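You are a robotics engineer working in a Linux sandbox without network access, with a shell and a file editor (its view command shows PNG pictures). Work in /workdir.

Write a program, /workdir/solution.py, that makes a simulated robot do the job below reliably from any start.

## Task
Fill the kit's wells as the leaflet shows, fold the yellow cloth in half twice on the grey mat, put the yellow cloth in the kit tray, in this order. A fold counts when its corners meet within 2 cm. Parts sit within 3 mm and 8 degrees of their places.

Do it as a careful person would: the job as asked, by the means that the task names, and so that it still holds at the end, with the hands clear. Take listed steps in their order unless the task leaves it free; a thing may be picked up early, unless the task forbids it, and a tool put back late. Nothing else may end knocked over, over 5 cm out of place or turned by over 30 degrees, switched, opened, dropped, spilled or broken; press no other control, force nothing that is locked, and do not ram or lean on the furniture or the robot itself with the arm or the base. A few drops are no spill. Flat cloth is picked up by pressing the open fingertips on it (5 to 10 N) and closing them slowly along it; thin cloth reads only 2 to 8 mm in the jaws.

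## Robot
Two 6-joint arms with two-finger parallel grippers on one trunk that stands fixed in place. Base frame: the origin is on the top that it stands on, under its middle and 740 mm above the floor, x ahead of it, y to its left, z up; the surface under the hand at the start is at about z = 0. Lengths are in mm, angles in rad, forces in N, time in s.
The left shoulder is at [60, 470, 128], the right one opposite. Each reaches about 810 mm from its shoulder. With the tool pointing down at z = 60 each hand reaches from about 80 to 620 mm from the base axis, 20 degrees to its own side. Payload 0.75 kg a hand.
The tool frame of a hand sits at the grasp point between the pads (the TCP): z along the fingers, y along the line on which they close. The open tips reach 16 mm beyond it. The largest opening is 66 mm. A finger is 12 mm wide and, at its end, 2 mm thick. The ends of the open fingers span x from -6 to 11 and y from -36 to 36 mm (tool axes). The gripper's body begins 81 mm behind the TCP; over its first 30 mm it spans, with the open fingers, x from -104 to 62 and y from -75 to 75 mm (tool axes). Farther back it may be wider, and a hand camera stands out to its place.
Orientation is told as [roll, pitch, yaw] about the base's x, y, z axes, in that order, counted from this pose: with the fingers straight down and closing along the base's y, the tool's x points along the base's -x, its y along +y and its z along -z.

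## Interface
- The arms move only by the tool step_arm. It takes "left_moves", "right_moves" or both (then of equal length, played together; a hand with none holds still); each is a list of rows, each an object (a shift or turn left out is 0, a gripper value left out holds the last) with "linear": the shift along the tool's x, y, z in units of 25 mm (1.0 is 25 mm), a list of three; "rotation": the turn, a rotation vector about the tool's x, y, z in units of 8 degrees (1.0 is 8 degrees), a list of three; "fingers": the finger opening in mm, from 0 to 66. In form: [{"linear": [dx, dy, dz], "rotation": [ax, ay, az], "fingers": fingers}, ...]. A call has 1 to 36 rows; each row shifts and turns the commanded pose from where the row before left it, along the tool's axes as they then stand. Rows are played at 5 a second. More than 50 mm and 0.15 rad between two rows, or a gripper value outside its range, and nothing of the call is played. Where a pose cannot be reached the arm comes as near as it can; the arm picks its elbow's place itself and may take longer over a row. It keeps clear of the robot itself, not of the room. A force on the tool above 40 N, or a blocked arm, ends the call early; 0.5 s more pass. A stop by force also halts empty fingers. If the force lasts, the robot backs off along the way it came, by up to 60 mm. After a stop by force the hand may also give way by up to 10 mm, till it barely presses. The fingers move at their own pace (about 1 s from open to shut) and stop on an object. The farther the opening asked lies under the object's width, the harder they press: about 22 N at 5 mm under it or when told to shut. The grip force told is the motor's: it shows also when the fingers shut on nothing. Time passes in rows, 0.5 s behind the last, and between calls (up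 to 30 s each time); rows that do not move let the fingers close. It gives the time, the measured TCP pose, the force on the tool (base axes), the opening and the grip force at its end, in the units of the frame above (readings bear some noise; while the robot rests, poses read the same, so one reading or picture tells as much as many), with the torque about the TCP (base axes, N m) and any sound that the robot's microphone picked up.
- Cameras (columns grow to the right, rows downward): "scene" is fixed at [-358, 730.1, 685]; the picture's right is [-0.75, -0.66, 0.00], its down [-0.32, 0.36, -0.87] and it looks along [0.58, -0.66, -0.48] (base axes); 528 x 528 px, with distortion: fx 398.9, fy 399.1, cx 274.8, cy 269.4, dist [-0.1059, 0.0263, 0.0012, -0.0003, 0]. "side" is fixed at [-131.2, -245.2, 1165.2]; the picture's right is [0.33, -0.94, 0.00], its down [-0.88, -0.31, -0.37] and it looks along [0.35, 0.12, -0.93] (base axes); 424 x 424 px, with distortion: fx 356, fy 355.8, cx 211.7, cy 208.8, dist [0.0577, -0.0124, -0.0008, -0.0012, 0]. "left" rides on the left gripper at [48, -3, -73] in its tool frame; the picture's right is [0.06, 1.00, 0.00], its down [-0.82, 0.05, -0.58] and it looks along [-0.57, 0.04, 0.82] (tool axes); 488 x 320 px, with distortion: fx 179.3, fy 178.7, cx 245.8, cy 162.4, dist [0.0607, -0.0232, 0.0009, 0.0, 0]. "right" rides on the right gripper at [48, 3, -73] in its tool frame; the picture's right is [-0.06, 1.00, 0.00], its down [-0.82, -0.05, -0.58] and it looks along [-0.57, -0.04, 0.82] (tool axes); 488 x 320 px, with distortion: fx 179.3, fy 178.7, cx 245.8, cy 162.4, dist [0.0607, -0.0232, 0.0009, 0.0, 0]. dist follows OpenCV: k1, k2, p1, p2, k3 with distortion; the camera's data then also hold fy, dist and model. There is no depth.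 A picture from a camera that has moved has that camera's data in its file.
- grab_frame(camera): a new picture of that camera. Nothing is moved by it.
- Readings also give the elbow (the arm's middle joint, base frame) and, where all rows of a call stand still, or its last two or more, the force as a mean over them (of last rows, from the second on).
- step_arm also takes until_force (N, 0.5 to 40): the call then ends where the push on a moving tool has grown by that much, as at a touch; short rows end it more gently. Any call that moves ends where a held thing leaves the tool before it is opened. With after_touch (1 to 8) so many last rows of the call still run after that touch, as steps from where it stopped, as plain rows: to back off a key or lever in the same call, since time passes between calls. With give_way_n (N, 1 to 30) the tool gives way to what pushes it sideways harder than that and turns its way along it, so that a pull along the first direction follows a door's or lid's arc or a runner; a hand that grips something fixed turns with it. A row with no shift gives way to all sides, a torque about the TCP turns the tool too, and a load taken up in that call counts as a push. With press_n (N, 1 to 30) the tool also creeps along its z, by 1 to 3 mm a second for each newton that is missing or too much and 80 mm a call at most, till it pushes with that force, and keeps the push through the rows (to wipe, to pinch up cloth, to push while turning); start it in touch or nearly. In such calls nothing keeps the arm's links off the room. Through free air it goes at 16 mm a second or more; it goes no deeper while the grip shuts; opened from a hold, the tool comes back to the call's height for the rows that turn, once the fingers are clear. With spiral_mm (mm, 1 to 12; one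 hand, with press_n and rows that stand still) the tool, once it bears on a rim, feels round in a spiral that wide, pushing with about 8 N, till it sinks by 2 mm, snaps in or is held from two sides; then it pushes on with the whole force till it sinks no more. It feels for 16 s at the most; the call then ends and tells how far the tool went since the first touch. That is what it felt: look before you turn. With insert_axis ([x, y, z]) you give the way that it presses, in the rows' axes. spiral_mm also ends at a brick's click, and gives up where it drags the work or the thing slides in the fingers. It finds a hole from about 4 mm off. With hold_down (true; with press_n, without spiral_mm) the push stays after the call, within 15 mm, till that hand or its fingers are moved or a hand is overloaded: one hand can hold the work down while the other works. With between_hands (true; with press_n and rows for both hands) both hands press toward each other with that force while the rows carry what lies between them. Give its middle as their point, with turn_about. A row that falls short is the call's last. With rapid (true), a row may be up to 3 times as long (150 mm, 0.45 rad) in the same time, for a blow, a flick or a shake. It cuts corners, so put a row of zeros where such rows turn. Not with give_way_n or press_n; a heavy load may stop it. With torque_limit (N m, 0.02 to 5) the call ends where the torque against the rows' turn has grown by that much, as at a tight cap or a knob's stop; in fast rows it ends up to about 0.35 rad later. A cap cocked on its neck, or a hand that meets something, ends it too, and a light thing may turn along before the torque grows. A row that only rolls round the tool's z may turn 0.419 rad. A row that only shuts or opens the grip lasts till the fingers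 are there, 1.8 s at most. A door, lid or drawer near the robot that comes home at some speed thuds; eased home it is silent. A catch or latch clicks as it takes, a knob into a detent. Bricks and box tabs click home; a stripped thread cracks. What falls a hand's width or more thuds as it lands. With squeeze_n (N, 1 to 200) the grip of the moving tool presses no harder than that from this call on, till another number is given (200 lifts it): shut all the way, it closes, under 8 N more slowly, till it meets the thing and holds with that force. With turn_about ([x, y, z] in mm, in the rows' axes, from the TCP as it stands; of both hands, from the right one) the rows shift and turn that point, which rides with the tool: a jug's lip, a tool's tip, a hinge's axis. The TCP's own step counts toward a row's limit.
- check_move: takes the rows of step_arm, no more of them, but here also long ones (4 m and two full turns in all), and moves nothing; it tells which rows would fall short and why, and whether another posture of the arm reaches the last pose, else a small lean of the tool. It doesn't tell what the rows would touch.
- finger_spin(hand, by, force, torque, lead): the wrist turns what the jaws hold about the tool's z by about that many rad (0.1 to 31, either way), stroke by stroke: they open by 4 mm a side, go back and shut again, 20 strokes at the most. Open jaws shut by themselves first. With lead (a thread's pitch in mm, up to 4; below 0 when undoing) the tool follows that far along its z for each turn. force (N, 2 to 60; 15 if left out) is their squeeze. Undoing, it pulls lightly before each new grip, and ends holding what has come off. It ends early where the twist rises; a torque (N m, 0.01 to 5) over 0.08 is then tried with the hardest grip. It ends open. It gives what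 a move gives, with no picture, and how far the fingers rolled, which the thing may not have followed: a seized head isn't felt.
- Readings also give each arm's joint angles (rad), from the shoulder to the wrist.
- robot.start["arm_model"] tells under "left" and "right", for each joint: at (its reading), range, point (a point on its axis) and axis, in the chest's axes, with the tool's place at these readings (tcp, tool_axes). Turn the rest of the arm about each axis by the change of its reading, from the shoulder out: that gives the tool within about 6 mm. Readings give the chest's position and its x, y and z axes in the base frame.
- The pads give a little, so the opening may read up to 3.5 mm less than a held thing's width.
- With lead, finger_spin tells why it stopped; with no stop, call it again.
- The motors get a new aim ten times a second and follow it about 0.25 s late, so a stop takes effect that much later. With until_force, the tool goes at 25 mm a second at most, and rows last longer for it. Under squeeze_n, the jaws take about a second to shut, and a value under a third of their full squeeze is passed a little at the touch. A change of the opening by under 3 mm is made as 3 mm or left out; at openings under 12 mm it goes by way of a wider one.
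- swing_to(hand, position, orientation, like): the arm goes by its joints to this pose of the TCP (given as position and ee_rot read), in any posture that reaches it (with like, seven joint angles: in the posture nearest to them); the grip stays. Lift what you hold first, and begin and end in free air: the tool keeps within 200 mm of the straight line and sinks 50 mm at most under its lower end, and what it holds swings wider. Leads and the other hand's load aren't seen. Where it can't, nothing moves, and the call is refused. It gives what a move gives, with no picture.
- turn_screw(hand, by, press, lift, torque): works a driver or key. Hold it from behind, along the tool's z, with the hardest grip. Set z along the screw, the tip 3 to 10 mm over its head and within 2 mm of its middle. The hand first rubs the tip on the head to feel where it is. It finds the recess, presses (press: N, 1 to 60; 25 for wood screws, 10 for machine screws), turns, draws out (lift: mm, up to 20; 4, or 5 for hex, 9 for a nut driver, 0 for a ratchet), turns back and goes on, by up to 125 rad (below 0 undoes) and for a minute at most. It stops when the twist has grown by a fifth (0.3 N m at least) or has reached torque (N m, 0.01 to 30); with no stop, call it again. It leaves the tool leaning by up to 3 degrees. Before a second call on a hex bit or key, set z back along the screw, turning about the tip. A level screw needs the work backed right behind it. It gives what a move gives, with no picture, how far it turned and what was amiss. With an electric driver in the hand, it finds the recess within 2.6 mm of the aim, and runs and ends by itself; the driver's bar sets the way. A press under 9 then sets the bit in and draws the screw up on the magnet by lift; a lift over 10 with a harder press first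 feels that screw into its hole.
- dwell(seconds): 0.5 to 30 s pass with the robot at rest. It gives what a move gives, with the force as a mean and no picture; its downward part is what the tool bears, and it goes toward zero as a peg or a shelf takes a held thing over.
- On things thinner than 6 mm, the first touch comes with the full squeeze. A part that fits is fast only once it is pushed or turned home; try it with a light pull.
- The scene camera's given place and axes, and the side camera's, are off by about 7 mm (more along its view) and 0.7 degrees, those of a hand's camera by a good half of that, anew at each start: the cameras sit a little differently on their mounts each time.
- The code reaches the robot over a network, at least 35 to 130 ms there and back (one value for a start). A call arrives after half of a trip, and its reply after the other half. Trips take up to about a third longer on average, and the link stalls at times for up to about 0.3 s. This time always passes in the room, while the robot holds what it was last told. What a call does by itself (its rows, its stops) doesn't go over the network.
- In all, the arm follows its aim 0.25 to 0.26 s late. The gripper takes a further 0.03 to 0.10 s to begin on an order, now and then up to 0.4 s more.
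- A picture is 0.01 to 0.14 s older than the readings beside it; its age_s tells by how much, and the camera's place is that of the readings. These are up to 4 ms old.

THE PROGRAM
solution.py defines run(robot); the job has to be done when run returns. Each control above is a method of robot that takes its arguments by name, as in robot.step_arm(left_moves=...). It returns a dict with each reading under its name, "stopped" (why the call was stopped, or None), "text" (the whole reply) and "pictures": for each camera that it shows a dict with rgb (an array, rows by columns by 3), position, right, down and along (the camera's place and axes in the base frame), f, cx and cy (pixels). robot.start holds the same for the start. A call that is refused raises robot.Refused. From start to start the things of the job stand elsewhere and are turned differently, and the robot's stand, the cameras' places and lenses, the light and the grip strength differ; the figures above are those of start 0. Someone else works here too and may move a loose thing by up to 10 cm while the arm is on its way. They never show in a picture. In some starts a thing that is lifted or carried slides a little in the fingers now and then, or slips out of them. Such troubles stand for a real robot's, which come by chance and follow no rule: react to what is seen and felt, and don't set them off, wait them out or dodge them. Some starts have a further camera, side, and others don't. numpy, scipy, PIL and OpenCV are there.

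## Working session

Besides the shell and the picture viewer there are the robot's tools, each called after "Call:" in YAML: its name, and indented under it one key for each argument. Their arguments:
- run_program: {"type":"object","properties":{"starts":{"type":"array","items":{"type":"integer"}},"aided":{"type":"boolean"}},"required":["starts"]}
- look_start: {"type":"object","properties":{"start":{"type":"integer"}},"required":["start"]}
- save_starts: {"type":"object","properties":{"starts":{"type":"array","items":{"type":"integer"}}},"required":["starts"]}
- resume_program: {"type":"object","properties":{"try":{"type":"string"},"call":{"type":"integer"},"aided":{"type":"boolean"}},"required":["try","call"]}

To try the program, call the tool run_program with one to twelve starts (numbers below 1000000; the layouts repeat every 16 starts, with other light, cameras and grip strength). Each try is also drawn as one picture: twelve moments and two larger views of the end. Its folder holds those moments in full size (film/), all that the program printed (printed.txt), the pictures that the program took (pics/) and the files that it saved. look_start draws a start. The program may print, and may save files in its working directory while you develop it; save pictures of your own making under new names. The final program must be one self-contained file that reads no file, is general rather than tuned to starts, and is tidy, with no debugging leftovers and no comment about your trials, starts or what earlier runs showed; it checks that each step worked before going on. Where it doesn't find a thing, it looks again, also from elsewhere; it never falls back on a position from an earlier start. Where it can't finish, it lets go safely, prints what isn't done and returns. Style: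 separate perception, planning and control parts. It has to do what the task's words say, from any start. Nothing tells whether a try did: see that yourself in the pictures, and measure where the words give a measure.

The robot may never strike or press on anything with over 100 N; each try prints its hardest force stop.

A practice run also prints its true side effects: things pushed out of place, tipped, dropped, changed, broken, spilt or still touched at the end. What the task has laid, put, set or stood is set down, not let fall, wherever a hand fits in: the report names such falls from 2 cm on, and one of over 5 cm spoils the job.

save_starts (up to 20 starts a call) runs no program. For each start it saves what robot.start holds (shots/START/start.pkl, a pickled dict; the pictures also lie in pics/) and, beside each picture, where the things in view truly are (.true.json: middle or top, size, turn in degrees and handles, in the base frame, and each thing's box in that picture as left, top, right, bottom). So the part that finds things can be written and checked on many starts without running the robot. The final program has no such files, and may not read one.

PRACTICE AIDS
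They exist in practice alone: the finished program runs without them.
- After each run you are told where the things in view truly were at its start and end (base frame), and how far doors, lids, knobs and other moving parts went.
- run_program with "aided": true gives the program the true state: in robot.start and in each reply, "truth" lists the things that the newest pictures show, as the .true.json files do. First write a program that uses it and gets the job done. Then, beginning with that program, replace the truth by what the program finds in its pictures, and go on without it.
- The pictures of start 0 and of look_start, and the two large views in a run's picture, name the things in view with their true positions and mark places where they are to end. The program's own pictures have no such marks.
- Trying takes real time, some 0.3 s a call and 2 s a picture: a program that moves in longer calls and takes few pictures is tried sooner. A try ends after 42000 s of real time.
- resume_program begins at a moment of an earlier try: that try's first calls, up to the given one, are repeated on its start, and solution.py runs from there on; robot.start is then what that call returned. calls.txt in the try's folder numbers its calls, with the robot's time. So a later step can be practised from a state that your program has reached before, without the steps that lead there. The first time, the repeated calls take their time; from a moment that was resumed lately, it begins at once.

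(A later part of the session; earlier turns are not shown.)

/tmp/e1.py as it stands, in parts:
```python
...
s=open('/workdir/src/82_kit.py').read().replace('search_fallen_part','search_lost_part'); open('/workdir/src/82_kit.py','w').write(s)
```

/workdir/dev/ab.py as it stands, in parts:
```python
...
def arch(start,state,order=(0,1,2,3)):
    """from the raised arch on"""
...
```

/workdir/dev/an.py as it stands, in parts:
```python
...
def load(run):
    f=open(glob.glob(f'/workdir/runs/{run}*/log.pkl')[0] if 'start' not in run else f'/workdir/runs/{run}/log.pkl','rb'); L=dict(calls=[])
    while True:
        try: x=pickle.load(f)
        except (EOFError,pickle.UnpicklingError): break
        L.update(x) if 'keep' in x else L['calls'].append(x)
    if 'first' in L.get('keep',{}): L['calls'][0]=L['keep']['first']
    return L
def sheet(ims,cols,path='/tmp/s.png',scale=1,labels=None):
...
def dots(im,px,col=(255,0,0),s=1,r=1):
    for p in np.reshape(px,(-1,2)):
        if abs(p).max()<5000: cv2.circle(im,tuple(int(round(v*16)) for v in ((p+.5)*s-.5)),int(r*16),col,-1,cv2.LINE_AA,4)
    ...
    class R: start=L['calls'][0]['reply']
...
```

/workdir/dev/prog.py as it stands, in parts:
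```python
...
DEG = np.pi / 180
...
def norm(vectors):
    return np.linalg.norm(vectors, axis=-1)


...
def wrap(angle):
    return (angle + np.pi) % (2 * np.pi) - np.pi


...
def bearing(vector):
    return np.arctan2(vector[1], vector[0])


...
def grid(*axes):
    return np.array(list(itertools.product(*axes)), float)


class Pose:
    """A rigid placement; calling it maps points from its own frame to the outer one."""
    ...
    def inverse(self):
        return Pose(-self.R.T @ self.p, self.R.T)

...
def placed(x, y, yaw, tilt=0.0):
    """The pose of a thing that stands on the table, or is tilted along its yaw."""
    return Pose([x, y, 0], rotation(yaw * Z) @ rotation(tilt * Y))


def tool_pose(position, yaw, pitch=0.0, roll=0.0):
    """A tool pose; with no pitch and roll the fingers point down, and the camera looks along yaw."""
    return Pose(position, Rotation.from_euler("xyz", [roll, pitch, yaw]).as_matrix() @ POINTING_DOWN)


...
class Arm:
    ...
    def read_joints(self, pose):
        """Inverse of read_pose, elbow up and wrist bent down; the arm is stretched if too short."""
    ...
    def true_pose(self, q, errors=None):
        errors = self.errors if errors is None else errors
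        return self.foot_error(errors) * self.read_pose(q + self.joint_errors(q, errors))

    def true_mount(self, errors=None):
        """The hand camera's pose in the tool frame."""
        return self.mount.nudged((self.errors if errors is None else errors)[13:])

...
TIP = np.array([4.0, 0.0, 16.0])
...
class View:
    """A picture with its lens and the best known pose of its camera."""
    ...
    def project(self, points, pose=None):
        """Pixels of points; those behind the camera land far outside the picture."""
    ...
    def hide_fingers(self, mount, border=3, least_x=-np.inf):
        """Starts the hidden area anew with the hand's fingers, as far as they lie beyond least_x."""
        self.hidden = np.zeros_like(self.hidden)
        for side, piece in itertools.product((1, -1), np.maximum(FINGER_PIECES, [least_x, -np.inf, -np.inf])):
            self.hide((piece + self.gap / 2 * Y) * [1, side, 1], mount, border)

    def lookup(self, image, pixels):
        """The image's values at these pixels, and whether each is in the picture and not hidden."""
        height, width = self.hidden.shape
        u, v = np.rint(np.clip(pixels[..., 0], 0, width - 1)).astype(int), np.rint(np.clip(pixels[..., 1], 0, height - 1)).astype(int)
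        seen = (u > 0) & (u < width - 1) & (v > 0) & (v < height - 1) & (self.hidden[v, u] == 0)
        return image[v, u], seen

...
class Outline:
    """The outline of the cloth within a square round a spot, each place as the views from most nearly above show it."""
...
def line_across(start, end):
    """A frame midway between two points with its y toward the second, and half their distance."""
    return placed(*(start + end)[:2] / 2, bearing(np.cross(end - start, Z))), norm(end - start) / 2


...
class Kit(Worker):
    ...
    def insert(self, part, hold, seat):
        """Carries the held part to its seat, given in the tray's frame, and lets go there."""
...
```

View /tmp/s.png

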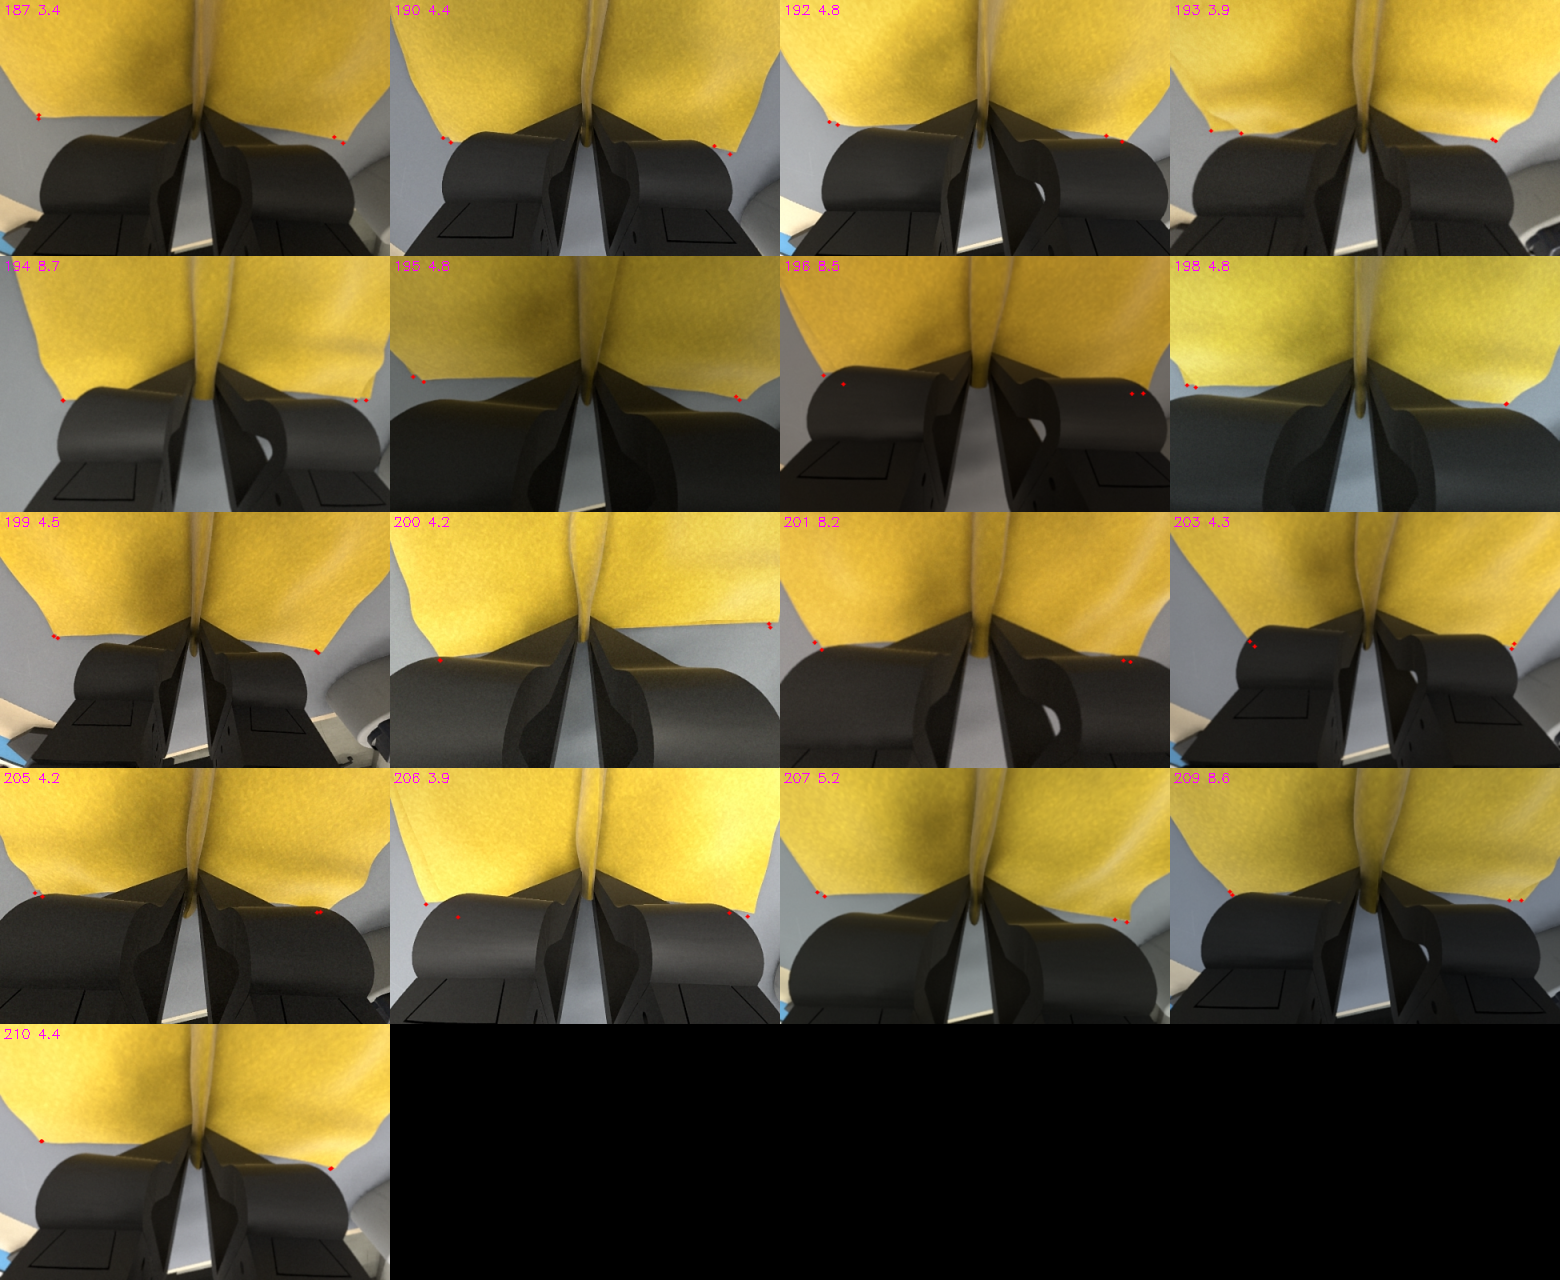

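```bash
cd /workdir; cat dev/f2arch.py | tail -n +20; ls runs/*/arch.pkl | cut -d/ -f2 | cut -c1-3 | uniq -c; cat > /tmp/pre.py <<'E'
import sys,os,re; sys.path.insert(0,'/workdir/dev')
from an import *
rows=[]
for d in sorted(glob.glob('/workdir/runs/04[034]_start*/log.pkl')):
    run=d.split('/')[-2]; L=load(run); K=L['keep']; off=K['off']; arms=K['arms']; cs=L['calls']
    def tip(c,n):
        r=c['reply']; ro,pi,ya=r[n+'_ee_rot']; return arms[n].true_pose(arms[n].read_joints(tool_pose(r[n+'_position'],ya,pi,ro)))
    cor=lambda i: off(np.array(cs[i]['truth']['yellow cloth']['own_corners']))
    for tag,a,_ in K['snaps']:
        if tag!='second fold pinch': continue
        mv=[i for i in range(a-30,a) if 'left_position' in cs[i]['reply'] and cs[i]['name']!='grab_frame']
        i1=mv[-1]; i0=max(i for i in mv if cs[i]['reply']['left_finger_gap']>55); ir=max(i for i in mv if cs[i]['reply']['right_finger_gap']>35)
        b=min([l[1] for l in K['looks'] if l[1]>a],default=None)
        if b is None: continue
        f=line_across(tip(cs[i1],'left')(TIP),tip(cs[i1],'right')(TIP))[0].inverse()
        def frame(i):
            C=cor(i); x=f(C)[:,0]; A,B=C[x<0].mean(0),C[x>0].mean(0); return placed(*(A+B)[:2]/2,bearing(B-A))
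        s0=frame(ir); s1=frame(i0); s2=frame(i1)
        yaw=lambda p,s: np.degrees(np.arctan((s.R.T@p.R[:,1])[1]/(s.R.T@p.R[:,1])[0]))
        pl=tip(cs[i0],'left'); pr=tip(cs[ir],'right')
        rows.append((pdist(cor(b)).max(),run[-3:],'R0',s0.inverse()(pr(TIP)),'R shut',s0.inverse()(tip(cs[ir+1],'right')(TIP))[0].round(1),'| turn',round(wrap(bearing(s1.R[:,0])-bearing(s0.R[:,0]))/DEG,1),'R',s1.inverse()(tip(cs[i0],'right')(TIP))[0].round(1),'L',s1.inverse()(pl(TIP)),'yaw',round(yaw(pl,s1),1),'| L shut',s2.inverse()(tip(cs[i1],'left')(TIP))[0].round(1),'gap',cs[i1]['reply']['left_finger_gap'],cs[i1]['reply']['right_finger_gap']))
for r in sorted(rows,key=lambda r:r[0]): print(f'{r[0]:5.0f}',*r[1:])
E
python3 /tmp/pre.py
```

```text
        pl,pr=tip(cs[i1],'left'),tip(cs[i1],'right'); f=line_across(pl(TIP),pr(TIP))[0].inverse()
        Cf=f(cor(ir)); lead=np.argsort(-Cf[:,0])[:2]; trail=np.argsort(-Cf[:,0])[2:]
        # T is the layer that lies lowest in the packet's leading half
        Ce=cor(b); tb=lead[np.argmin(Ce[lead,2]+1e-3*-Cf[lead,2])]; bb=lead[lead!=tb][0]
        adj=lambda i:[j for j in trail if (j-i)%2==1][0]; o=[tb,bb,adj(bb),adj(tb)]
        Q=[f(cor(i))[o] for i in (ir,i0,i1)]; way=unit((np.array(cs[b]['truth']['yellow cloth']['centre'])-cs[b]['truth']['yellow cloth']['own_corners'][bb])*[1,1,0]); way=rotation(45*DEG*Z)@way
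        E=(Ce[o]-Ce[bb])@way
        own.append(dict(run=run[:3]+'/'+run[9:],Q=Q,zl=tip(cs[i0],'left')(TIP)[2],zl1=pl(TIP)[2],zr=tip(cs[i0],'right')(TIP)[2],yl=f(pl(TIP))[1],top0=cs[i0]['truth']['yellow cloth']['top_z'],top1=cs[i1]['truth']['yellow cloth']['top_z'],
            gl=cs[i1]['reply']['left_finger_gap'],gr=cs[i1]['reply']['right_finger_gap'],E=E,mx=pdist(Ce).max(),pitch=np.degrees(np.arcsin((f.R@pl.R[:,2])[1])),roll=np.degrees(np.arcsin((f.R@pl.R[:,2])[0]))))
    pickle.dump(own,open(cache,'wb')); rows+=own
if __name__=='__main__':
    print('run      in0T in0B | shutT(l,t) shutB(l,t) | mid | inset zl zr top0 top1 gl gr pitch | Tb Bt Tt  max')
    for r in sorted(rows,key=lambda r:r['mx']):
        Q=r['Q']; D=[(q[0,0]-q[3,0],q[1,0]-q[2,0]) for q in Q]; s=Q[2][:,0]-Q[1][:,0]
        print(r['run'],*[f'{x:4.0f}' for x in (D[0][0]-D[1][0],D[0][1]-D[1][1])],'|',*[f'{x:3.0f}' for x in (-s[0],s[3],-s[1],s[2])],'|',f'{Q[1][:,0].mean():3.0f}','|',*[f'{x:3.0f}' for x in (r['yl']-Q[1][:,1].mean(),r['zl'],r['zr'],r['top0'],r['top1'])],f"{r['gl']:4.1f} {r['gr']:3.1f} {r['pitch']:3.0f}",'|',*[f'{x:3.0f}' for x in (*r['E'][[0,2,3]],r['mx'])])
     11 039
     12 040
     12 041
     12 042
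     12 043
   12 187 R0 [  1.9 120.1   5. ] R shut 3.4 | turn -1.8 R -1.3 L [ 0.8 14.1 13.2] yaw 1.0 | L shut 2.5 gap 3.4 1.8
   15 195 R0 [  1.1 121.3   5. ] R shut 2.7 | turn -0.8 R 1.5 L [ 1.  18.8 12.3] yaw 0.4 | L shut -0.4 gap 4.8 2.3
   16 210 R0 [ -0.  116.3   5. ] R shut 1.6 | turn -1.5 R 1.1 L [-0.6 24.9 12.3] yaw 1.1 | L shut 2.4 gap 4.4 3.9
   16 192 R0 [  2.6 137.7   3.9] R shut 3.4 | turn -0.8 R 1.4 L [ 2.4 26.9 13.9] yaw 1.0 | L shut 0.7 gap 4.8 3.4
   18 206 R0 [  1.8 117.    2.8] R shut 2.9 | turn 0.4 R 2.3 L [-0.9 28.  12. ] yaw -0.6 | L shut -2.5 gap 3.9 3.9
   18 198 R0 [  3.5 135.    1.9] R shut 3.0 | turn -0.1 R 1.6 L [ 2.2 28.2 13. ] yaw 0.8 | L shut 0.2 gap 4.8 3.7
   19 199 R0 [  0.9 128.7   3.2] R shut 1.1 | turn -0.4 R 1.3 L [ 0.6 24.2 12. ] yaw 0.2 | L shut 3.1 gap 4.5 4.8
   21 193 R0 [  0.6 121.9   4.5] R shut 1.9 | turn -0.5 R 0.6 L [-1.3 24.3 12.5] yaw 0.6 | L shut -3.4 gap 3.9 5.1
   25 190 R0 [  3.2 137.6   3.5] R shut 3.6 | turn 0.1 R 2.2 L [-1.3 27.8 12.3] yaw -0.5 | L shut -0.7 gap 4.4 2.4
   26 205 R0 [  1.7 126.8   5.1] R shut 3.6 | turn -0.3 R 1.3 L [ 1.4 29.5 13.7] yaw 0.8 | L shut 2.0 gap 4.2 4.6
   36 207 R0 [  2.7 127.1   4.4] R shut 3.0 | turn -1.7 R 3.0 L [-0.6 23.3 11.9] yaw -0.1 | L shut 0.7 gap 5.2 4.4
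   39 209 R0 [  0.7 127.9   4.7] R shut 1.3 | turn 1.9 R 1.1 L [-3.8 22.  13.8] yaw -2.6 | L shut -5.6 gap 8.6 1.8
   46 203 R0 [  1.5 128.6   4.2] R shut 2.5 | turn -0.6 R 1.1 L [ 0.1 22.5 12.7] yaw 0.8 | L shut -10.3 gap 4.3 4.3
   52 200 R0 [  2.8 115.7   3.5] R shut 4.2 | turn 6.4 R 7.7 L [-6.1  8.8 11.8] yaw -7.0 | L shut -13.6 gap 4.2 5.2
  119 194 R0 [  1.1 135.8   2. ] R shut 1.5 | turn 1.1 R 1.1 L [-3.5 25.6 11.6] yaw -1.4 | L shut -8.8 gap 8.7 4.2
  132 201 R0 [  2.3 129.6   3.7] R shut 3.2 | turn -0.7 R 1.9 L [-1.5 26.3 13. ] yaw -0.3 | L shut -0.2 gap 8.2 4.4
  133 196 R0 [  3.7 137.7   2.4] R shut 4.9 | turn 0.4 R 2.7 L [-2.6 25.  12.5] yaw -1.4 | L shut -1.8 gap 8.5 4.5
```

```bash
cd /workdir; cat > /tmp/pre2.py <<'E'
import sys,os,re; sys.path.insert(0,'/workdir/dev')
from an import *
rows=sum((pickle.load(open(f,'rb')) for f in sorted(glob.glob('/workdir/runs/*/arch.pkl'))),[]); T=[]
for r in rows:
    def frame(Q): A,B=Q[2:].mean(0),Q[:2].mean(0); return placed(*(A+B)[:2]/2,bearing(B-A))
    s0,s1,s2=map(frame,r['Q']); L=np.array([0,r['yl'],0]); Rr=np.array([0,-r['yl'],0])
    T.append((s1.inverse()(L)[0],r['run'],s1.inverse()(Rr)[0],wrap(bearing(s1.R[:,0])-bearing(s0.R[:,0]))/DEG,s2.inverse()(L)[0],s1.inverse()(L)[1],r['zl'],r['roll'],r['gl'],r['gr'],r['mx'],*r['E'][[0,2,3]]))
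print('L run R turn Lshut inset zl roll gl gr max | Tb Bt Tt')
for t in sorted(T): print(f'{t[0]:5.1f}',t[1],*[f'{x:5.1f}' for x in t[2:10]],f'{t[10]:4.0f} |',*[f'{x:4.0f}' for x in t[11:]])
E
python3 /tmp/pre2.py
```

```text
L run R turn Lshut inset zl roll gl gr max | Tb Bt Tt
 -3.9 041/170  -2.4  -1.0  -1.4  27.5  13.4  -0.0   4.2   3.1   16 |   -4    2    2
 -3.4 043/194   1.6   1.1  -8.8  24.3  11.6  -0.6   8.7   4.2  119 |  -32  -15  -32
 -3.4 042/183   0.2   0.5   1.5  24.4  13.1  -0.6   5.0   4.3   16 |   -3    1   -1
 -3.2 040/154   0.6  -0.3   0.5  24.2  13.7  -0.5   5.2   4.6    8 |   -1    2   -2
 -2.9 041/174   2.1   0.8   1.8  28.9  11.8  -0.0   6.0   3.1   15 |   -2    1    2
 -2.7 043/196   2.8   0.4  -1.8  22.9  12.5  -0.4   8.5   4.5  133 |  -65  -12  -64
 -2.2 042/180   0.9   0.3  -1.7  26.2  11.6  -0.2   8.8   3.2   95 |  -28    1  -29
 -2.2 040/152   3.4   2.1  -7.7  20.7  15.0  -0.3   7.4   1.9   42 |   -5  -17  -18
 -2.2 042/178  -0.6   0.3  -3.4  24.5  13.3   0.0   4.5   2.2   29 |   -5   -5   -2
 -1.8 042/179   2.7   0.5  -4.0  26.3  12.5  -0.2  10.5   4.7   29 |   -2  -14  -17
 -1.3 041/164   1.3  -0.3  -0.2  29.0  14.0   0.3   4.3   4.6   17 |    2   -1  -11
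 -1.3 040/156  -1.2  -0.9   1.6  30.8  12.5   0.1   4.9   3.1   20 |    1    5    0
 -1.2 040/155  -1.0  -1.1   1.7  30.7  13.3   0.1   4.8   3.0   15 |   -2    3    1
 -1.2 039/148   1.1  -1.2   2.1  24.6  13.9  -0.5   4.3   3.2   14 |   -1    0    0
 -1.0 040/151   0.2  -0.7  -0.3  31.1  14.2  -0.1   4.4   5.2   16 |   -4    4    4
 -1.0 042/177   0.7  -0.5   3.2  26.0  12.6  -0.4   4.8   3.7   20 |   -4    5    7
 -0.9 040/158   1.5  -1.3   2.6  23.7  13.4   0.1   4.6   3.6   20 |   -5    3    1
 -0.9 040/159   4.5   0.4   2.6  27.2  12.5  -0.1   5.1   4.4   11 |    2   -0   -2
 -0.8 040/161   1.0   1.1  -1.3  30.6  13.0  -0.3   4.8   4.0   16 |   -1   -4   -5
 -0.8 042/182   2.5  -0.0   2.6  29.8  13.1  -0.3   4.8   4.4   21 |   -3    6    7
 -0.7 042/180   1.2  -0.2   3.0  24.8  13.0   0.1   4.7   3.4   24 |    8   11   10
 -0.7 043/190   2.2   0.1  -0.7  29.0  12.3  -0.2   4.4   2.4   25 |   -1   -8  -17
 -0.7 042/186   0.2   0.4   0.7  26.1  12.8  -0.0   6.0   4.8    7 |    3   -1   -1
 -0.5 040/159   0.6   0.4   3.8  26.7  14.3  -0.2   4.4   3.0   17 |   -2    1    2
 -0.5 041/170  -1.8  -1.5  -0.2  31.1  13.1  -0.3   3.6   2.9   18 |   -2    4    2
 -0.4 041/163   2.8   0.3  -1.5  29.3  11.5  -0.2   4.7   3.1   24 |    9   -6  -14
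 -0.4 042/179  -0.4  -0.3   1.7  29.3  13.1   0.0   5.5   3.1   13 |    2    4   -0
 -0.3 043/195   1.6  -0.8  -0.4  18.0  12.3  -0.4   4.8   2.3   15 |   -7    3   -3
 -0.3 043/188   0.2  -0.3  -0.8  28.1  11.9   0.0   4.0   3.5   19 |   -4   -2   -8
 -0.3 042/176   2.0   0.0   2.8  25.5  12.2  -0.2   4.5   3.0   19 |   -1    4    3
 -0.2 043/189  -1.1  -1.2  -0.1  19.8  11.3  -0.1   4.4   4.8   14 |   -4    0    0
  0.0 041/168   0.9   0.6   0.9  31.6  13.8   0.0   6.2   4.9   14 |    1    2    3
  0.0 040/155   1.4  -0.0   1.8  30.2  15.0   0.2   4.8   5.2   16 |   -2    2   -6
  0.1 040/156  -0.1  -0.8   0.9  22.5  14.9  -0.1   4.3   3.1   21 |   -1   12   13
  0.3 039/141  -1.3  -0.7  -1.7  32.1  14.7   0.5   4.4   3.0   19 |   -4    1   -7
  0.3 043/187  -0.8  -1.8   2.5  13.1  13.2  -0.1   3.4   1.8   12 |   -4    2   -2
  0.5 041/166   0.4  -0.1  -1.2  30.8  12.2   0.1   4.6   4.8   10 |   -3   -3   -2
  0.5 040/162  -1.6  -0.1   2.4  32.0  13.1  -0.2   4.8   3.6   17 |   -4    2    2
  0.7 041/171   3.4   0.7  -9.5  21.8  12.8  -0.3   4.2   4.5   38 |   -6  -19  -20
  0.7 039/149   1.1  -0.0   1.1  29.5  16.1   0.2   5.0   4.5   21 |   -3   -1  -12
  0.8 043/193   0.5  -0.5  -3.4  26.0  12.5   0.5   3.9   5.1   21 |   -6   -2   -7
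  0.9 040/158   4.0   0.5   3.1  26.3  12.1  -0.1   4.3   3.6   22 |   -1   13    4
  1.0 039/150   2.7   0.3   2.8  28.4  12.8  -0.3   4.6   4.9   20 |   -6    4    3
  1.1 041/167   1.8   0.0   4.3  25.7  12.6   0.0   4.6   5.1   19 |   -5   -4    0
  1.3 043/198   1.9  -0.1   0.2  27.7  13.0   0.0   4.8   3.7   18 |   -4   -3   -3
  1.3 042/184   0.7   0.7   2.4  26.7  12.3   0.3   4.7   4.2    7 |   -0   -1   -3
  1.5 041/173   1.8  -0.6  -0.1  28.2  13.1   0.3   4.6   4.0   16 |   -6   -4   -2
  1.5 039/143   3.5  -0.2   1.7  26.1  15.4  -0.0   4.7   3.0   17 |   -3   -0   -5
  1.5 040/160   4.1  -0.4   2.7  28.3  14.1   0.2   4.8   2.9   14 |   -5   -2   -3
  1.7 039/142   3.4  -0.3  -0.9  29.9  11.6   0.0   4.4   3.1   41 |   -5   -7  -13
  1.8 042/181   4.3   0.4  14.9  21.7  12.8  -0.1   5.3   4.1   55 |   -3   28   21
  1.8 039/144   1.8  -0.2   3.9  26.9  12.7   0.3   4.8   4.5   18 |    2   -2   -2
  1.8 043/197  -1.3  -0.9   2.0  16.1  12.4  -0.3   4.6   4.2   16 |   -4   -4   -5
  1.9 042/175   3.9   0.7   5.0  28.1  13.2  -0.0   6.2   4.8   10 |    1   -1   -2
  2.0 041/168  -0.1   0.2  -0.5  26.3  12.9   0.2   5.7   5.4   10 |   -2   -2   -0
  2.1 042/185   2.0  -0.8   2.1  25.2  14.1  -0.2   5.3   3.1   22 |    8   -4   -6
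  2.2 042/181  -0.2  -0.4   4.4  32.1  14.4   0.5   4.1   3.2   16 |    2    4   -1
  2.2 039/140   1.5  -1.1   3.3  27.5  12.1  -0.0   4.2   3.1   17 |   -5    2    2
  2.3 041/174   2.3  -0.6   1.8  30.2  13.5   0.3   4.2   2.9   16 |    1   -2   -6
  2.3 041/167   2.5  -0.1   4.2  29.4  13.5   0.2   5.9   6.2   12 |   -1   -1   -5
  2.5 040/162   2.5  -0.0   2.3  29.9  14.0   0.2   4.9   3.2   14 |   -0   -3   -6
  2.6 040/157   1.4  -0.1   0.9  28.7  13.3   0.1   3.9   4.5   16 |   -4   -2   -0
  2.6 041/165   1.2  -0.8   0.9  31.5  13.2   0.3   4.2   3.1   16 |   -4   -3   -2
  3.4 040/160   2.8   1.0   1.3  30.6  12.2   0.1   4.8   2.9   13 |   -3   -4   -8
  3.7 041/169  11.7  -0.6   5.8  22.3  12.1  -0.4   5.1   5.5   32 |  -22  -17  -17
  3.7 039/147   2.3  -0.6   1.5  27.8  15.3  -0.1   3.9   3.9   19 |   -7   -6   -6
  4.0 043/192   1.8  -0.8   0.7  27.6  13.9   0.3   4.8   3.4   16 |    0   -5  -10
  4.0 039/146   1.2  -0.0   0.1  29.3  12.1   0.5   3.6   3.2   16 |   -1   -5   -4
  5.0 040/151   2.2  -0.3   2.0  29.7  12.5  -0.2   4.8   5.2   16 |   -8   -4   -9
  5.7 041/166   2.9  -1.5   3.1  29.2  13.4   0.4   4.0   2.3   25 |   -7    5    2
```

```bash
cd /workdir; cat > /tmp/pv2.py <<'E'
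import sys,os; sys.path.insert(0,'/workdir/dev')
from an import *
D=[]
for d in sorted(glob.glob('/workdir/runs/04[34]_start*/log.pkl')+glob.glob('/workdir/runs/04[79]*/log.pkl')+glob.glob('/workdir/runs/05[0-8]*/log.pkl')):
    run=d.split('/')[-2]
    try:
        L=load(run); K=L['keep']; arms=K['arms']; off=K['off']; cs=L['calls']
    except Exception as e: print(run,e); continue
    def tip(i,n):
        r=[c for c in cs[:i] if 'left_position' in c['reply'] and c['name']!='grab_frame'][-1]['reply']; ro,pi,ya=r[n+'_ee_rot']; return arms[n].true_pose(arms[n].read_joints(tool_pose(r[n+'_position'],ya,pi,ro))),r[n+'_finger_gap']
    for t,a,b in K['snaps']:
        for i in range(a,b):
            if cs[i]['kw'].get('camera')=='left' and t in('second fold pinch','tent down','tent'):
                v=View(cs[i]['reply']['pictures']['left']); A=arms['left']; pl,v.gap=tip(i,'left'); pr,_=tip(i,'right')
                v.joints=A.read_joints(v.read_pose*A.mount.inverse()); v.pose=A.true_pose(v.joints)*A.true_mount(); v.hide_fingers(A.true_mount())
                D.append((run,t,v,K['scene'],pl,pr,off(np.array(cs[i]['truth']['yellow cloth']['own_corners']))))
pickle.dump(D,open('/tmp/arch_views.pkl','wb')); print([(d[0],d[1]) for d in D])
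ims=[];labels=[]
for run,t,v,sc,pl,pr,C in D:
    if t!='second fold pinch' or run[-3:] in('187','196','203'):
        im=np.clip(v.rgb,0,255).astype(np.uint8).copy(); dots(im,v.project(C),r=2); im[v.hidden>0,2]=140
        ims.append(im); labels.append(run+t)
sheet(ims[:9],3,labels=labels[:9])
E
python3 /tmp/pv2.py
```

```text
[('043_start187', 'second fold pinch'), ('043_start190', 'second fold pinch'), ('043_start192', 'second fold pinch'), ('043_start193', 'second fold pinch'), ('043_start194', 'second fold pinch'), ('043_start195', 'second fold pinch'), ('043_start196', 'second fold pinch'), ('043_start198', 'second fold pinch'), ('044_start199', 'second fold pinch'), ('044_start200', 'second fold pinch'), ('044_start201', 'second fold pinch'), ('044_start203', 'second fold pinch'), ('044_start205', 'second fold pinch'), ('044_start206', 'second fold pinch'), ('044_start207', 'second fold pinch'), ('044_start209', 'second fold pinch'), ('044_start210', 'second fold pinch'), ('047_start214', 'tent down'), ('047_start214', 'second fold pinch'), ('049_start214', 'tent down'), ('049_start214', 'second fold pinch'), ('051_start214', 'tent down'), ('051_start214', 'second fold pinch'), ('052_start214', 'tent down'), ('052_start214', 'second fold pinch')]
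```

View /tmp/s.png

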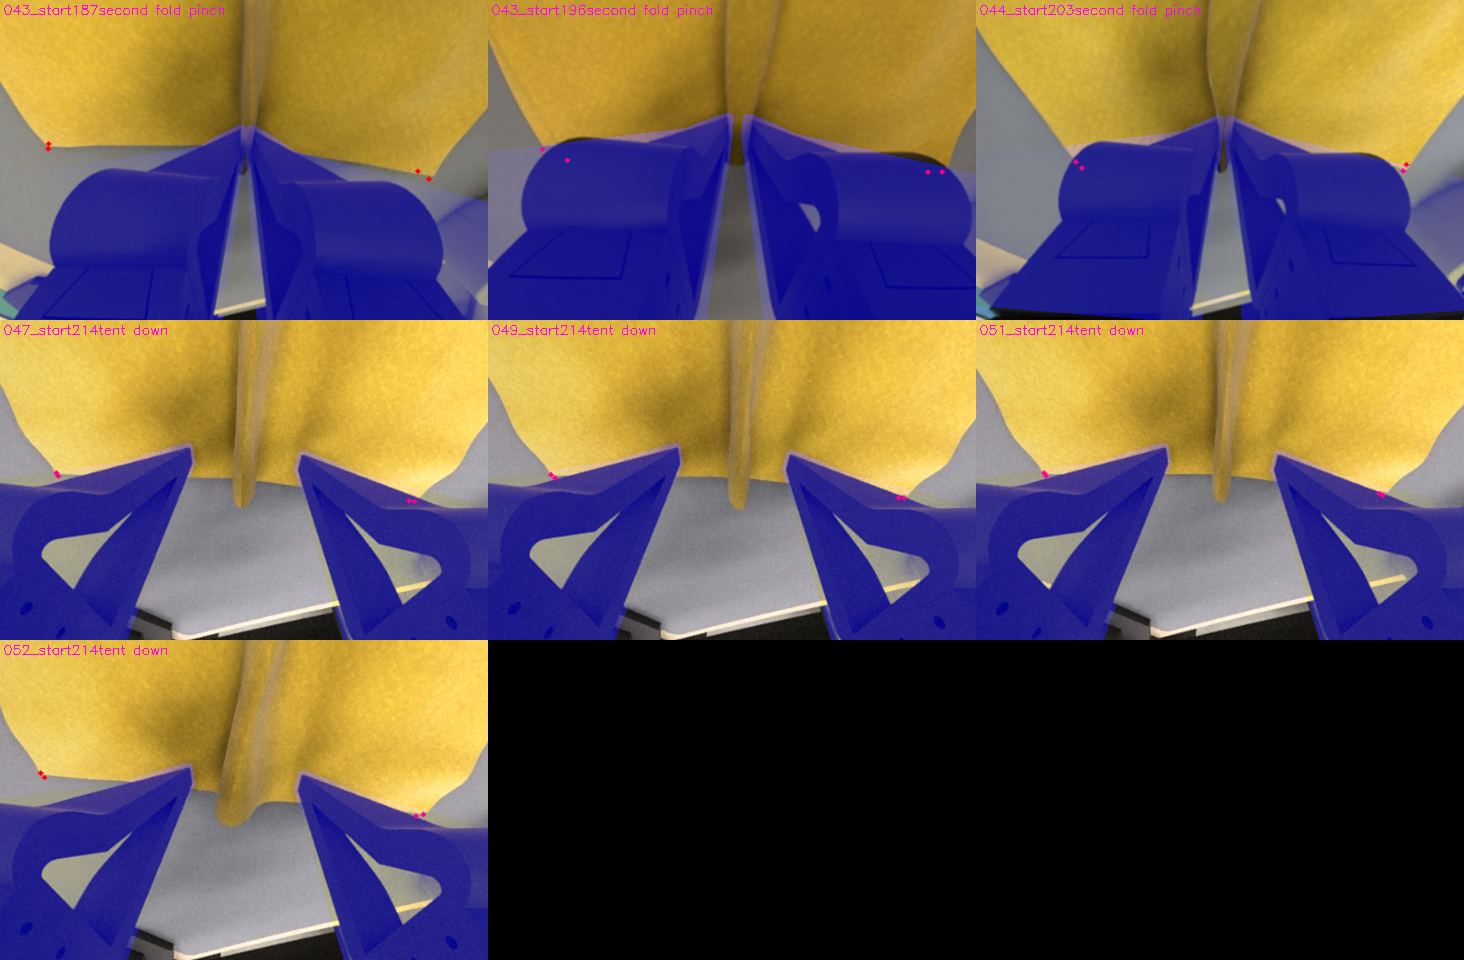

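```bash
cd /workdir; cat > /tmp/m1.py <<'E'
import sys,os; sys.path.insert(0,'/workdir/dev')
from an import *
import time
D=pickle.load(open('/tmp/arch_views.pkl','rb')); E=[]
for run,t,v,sc,pl,pr,C in D:
    f,half=line_across(pl(TIP),pr(TIP)); f=f*Pose(-half*Y)
    t0=time.time(); o=Outline([v],sc,f.p,170,1,height=3); dt=time.time()-t0
    Pn=f.inverse()(o.points); c=f.inverse()(C); A,B=c[c[:,0]<0].mean(0),c[c[:,0]>0].mean(0); s=placed(*(A+B)[:2]/2,bearing(B-A)).inverse()(np.zeros(3))
    res=[]
    for lo,hi in((-15,0),(-5,10),(0,25)):
        k=o.sure&(Pn[:,1]>lo)&(Pn[:,1]<hi); a,b=Pn[k&(Pn[:,0]<-90),0],Pn[k&(Pn[:,0]>90),0]
        res.append(-(np.median(a)+np.median(b))/2 if len(a) and len(b) else np.nan)
    tips=[Pn[(Pn@[sg,-1,0]).argmax()] for sg in(-1,1)]; sure=[o.sure[(Pn@[sg,-1,0]).argmax()] for sg in(-1,1)]
    m=placed(*(tips[0]+tips[1])[:2]/2,bearing(tips[1]-tips[0])).inverse()(np.zeros(3))
    print(run,t[-5:],'true',s[:2],'chord',np.array(res),'tips',m[:2],sure,round(norm(tips[1]-tips[0])),round(dt,2)); E.append(np.r_[res,m[0]]-s[0])
print(np.nanmean(E,0),np.nanstd(E,0))
E
python3 /tmp/m1.py
```

```text
043_start187 pinch true [ 2.5 19.5] chord [-1.   0.3 -0. ] tips [-2.8 17.9] [np.True_, np.True_] 240 0.05
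043_start190 pinch true [-0.7 31.2] chord [-6.7 -5.5 -4. ] tips [-8.5 25.4] [np.False_, np.False_] 239 0.04
043_start192 pinch true [ 0.7 28.1] chord [-7.3 -6.1 -5.2] tips [-7.1 25.9] [np.True_, np.False_] 240 0.04
043_start193 pinch true [-3.4 30.1] chord [-2.3 -3.3 -1.6] tips [ 2.1 28.1] [np.True_, np.True_] 231 0.04
043_start194 pinch true [-8.8 28.7] chord [-9.7 -9.2 -9.2] tips [-13.1  19.9] [np.False_, np.True_] 237 0.04
043_start195 pinch true [-0.4 22.9] chord [-3.6  nan  nan] tips [-4.5 21.2] [np.True_, np.True_] 234 0.05
043_start196 pinch true [-1.8 25.3] chord [-5.6 -4.  -3.5] tips [-8.4 20.6] [np.False_, np.False_] 250 0.04
043_start198 pinch true [ 0.2 27.5] chord [-3.5  nan  nan] tips [ 1.8 24.2] [np.True_, np.False_] 231 0.04
044_start199 pinch true [ 3.1 27. ] chord [-0.1 -0.2  0.5] tips [-0.6 26.1] [np.True_, np.True_] 236 0.04
044_start200 pinch true [-13.6  17.1] chord [ nan -1.2 -1.2] tips [-16.4   9.4] [np.False_, np.False_] 239 0.04
044_start201 pinch true [-0.2 29.6] chord [-3.3 -2.4 -1.1] tips [-7.2 25.7] [np.False_, np.False_] 241 0.04
044_start203 pinch true [-10.3  31.8] chord [-12.3 -10.7  -9.3] tips [-14.2  22.4] [np.False_, np.False_] 227 0.04
044_start205 pinch true [ 2. 31.] chord [-4.2 -3.9 -1.8] tips [-1.7 26.6] [np.False_, np.False_] 231 0.04
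044_start206 pinch true [-2.5 29. ] chord [-5.  -4.4 -3.5] tips [-6.8 21.7] [np.False_, np.False_] 243 0.04
044_start207 pinch true [ 0.7 27. ] chord [-2.4 -1.8 -2.3] tips [-8.4 26.6] [np.True_, np.False_] 242 0.04
044_start209 pinch true [-5.6 27.1] chord [-6.7 -6.5 -6.9] tips [-10.   24.5] [np.False_, np.True_] 237 0.04
044_start210 pinch true [ 2.4 27. ] chord [ 0.5 -0.4  0.2] tips [-1.3 25. ] [np.True_, np.False_] 234 0.04
047_start214  down true [ 2.1 28.6] chord [ 1.6 -0.4 -0. ] tips [ 0.4 20.6] [np.False_, np.False_] 241 0.04
047_start214 pinch true [ 3.2 27.4] chord [2.6 0.6 1.1] tips [ 0.8 23.4] [np.True_, np.False_] 233 0.04
049_start214  down true [ 0.7 27.3] chord [ 0.7 -1.4 -1.6] tips [-1.1 19.4] [np.False_, np.False_] 238 0.04
049_start214 pinch true [ 3.4 27.2] chord [2.6 0.8 0.8] tips [ 1.2 22.9] [np.True_, np.True_] 232 0.04
051_start214  down true [ 2.4 29.1] chord [ 1.9 -0.  -0. ] tips [ 0.8 22.1] [np.False_, np.False_] 239 0.04
051_start214 pinch true [ 1.5 28.7] chord [ 1.5 -0.8 -0.6] tips [-0.4 24.6] [np.True_, np.True_] 231 0.04
052_start214  down true [ 1.2 18.9] chord [-5.6 -2.8 -2. ] tips [-0.5 14.6] [np.True_, np.False_] 246 0.04
052_start214 pinch true [ 2.1 20.4] chord [-3.8 -1.9 -0.6] tips [ 0.1 16. ] [np.True_, np.True_] 235 0.04
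[-2.7 -2.  -1.4 -3.5] [2.4 3.5 3.3 3. ]
```

```bash
cd /workdir; cat > /tmp/m2.py <<'E'
import sys,os; sys.path.insert(0,'/workdir/dev')
from an import *
D=pickle.load(open('/tmp/arch_views.pkl','rb')); ims=[]; labels=[]
for run,t,v,sc,pl,pr,C in D[:20]:
    f,half=line_across(pl(TIP),pr(TIP)); f=f*Pose(-half*Y)
    o=Outline([v],sc,f.p,170,1,height=3)
    G=f(grid(np.arange(170,-170,-1.),np.arange(-60,110),[3]).astype(float)); c,seen=v.lookup(v.rgb,v.project(G)); im=(c*(.4+.6*seen[:,None])).reshape(340,170,3).transpose(1,0,2)[::-1].astype(np.uint8).copy()
    px=lambda P:np.c_[170-f.inverse()(P)[:,0],109-f.inverse()(P)[:,1]]
    dots(im,px(o.points[o.sure]),(0,0,255),r=.5); dots(im,px(C),r=2); ims.append(im); labels.append(run[-3:])
sheet(ims,4,labels=labels)
E
python3 /tmp/m2.py
```

```text
(no output)
```

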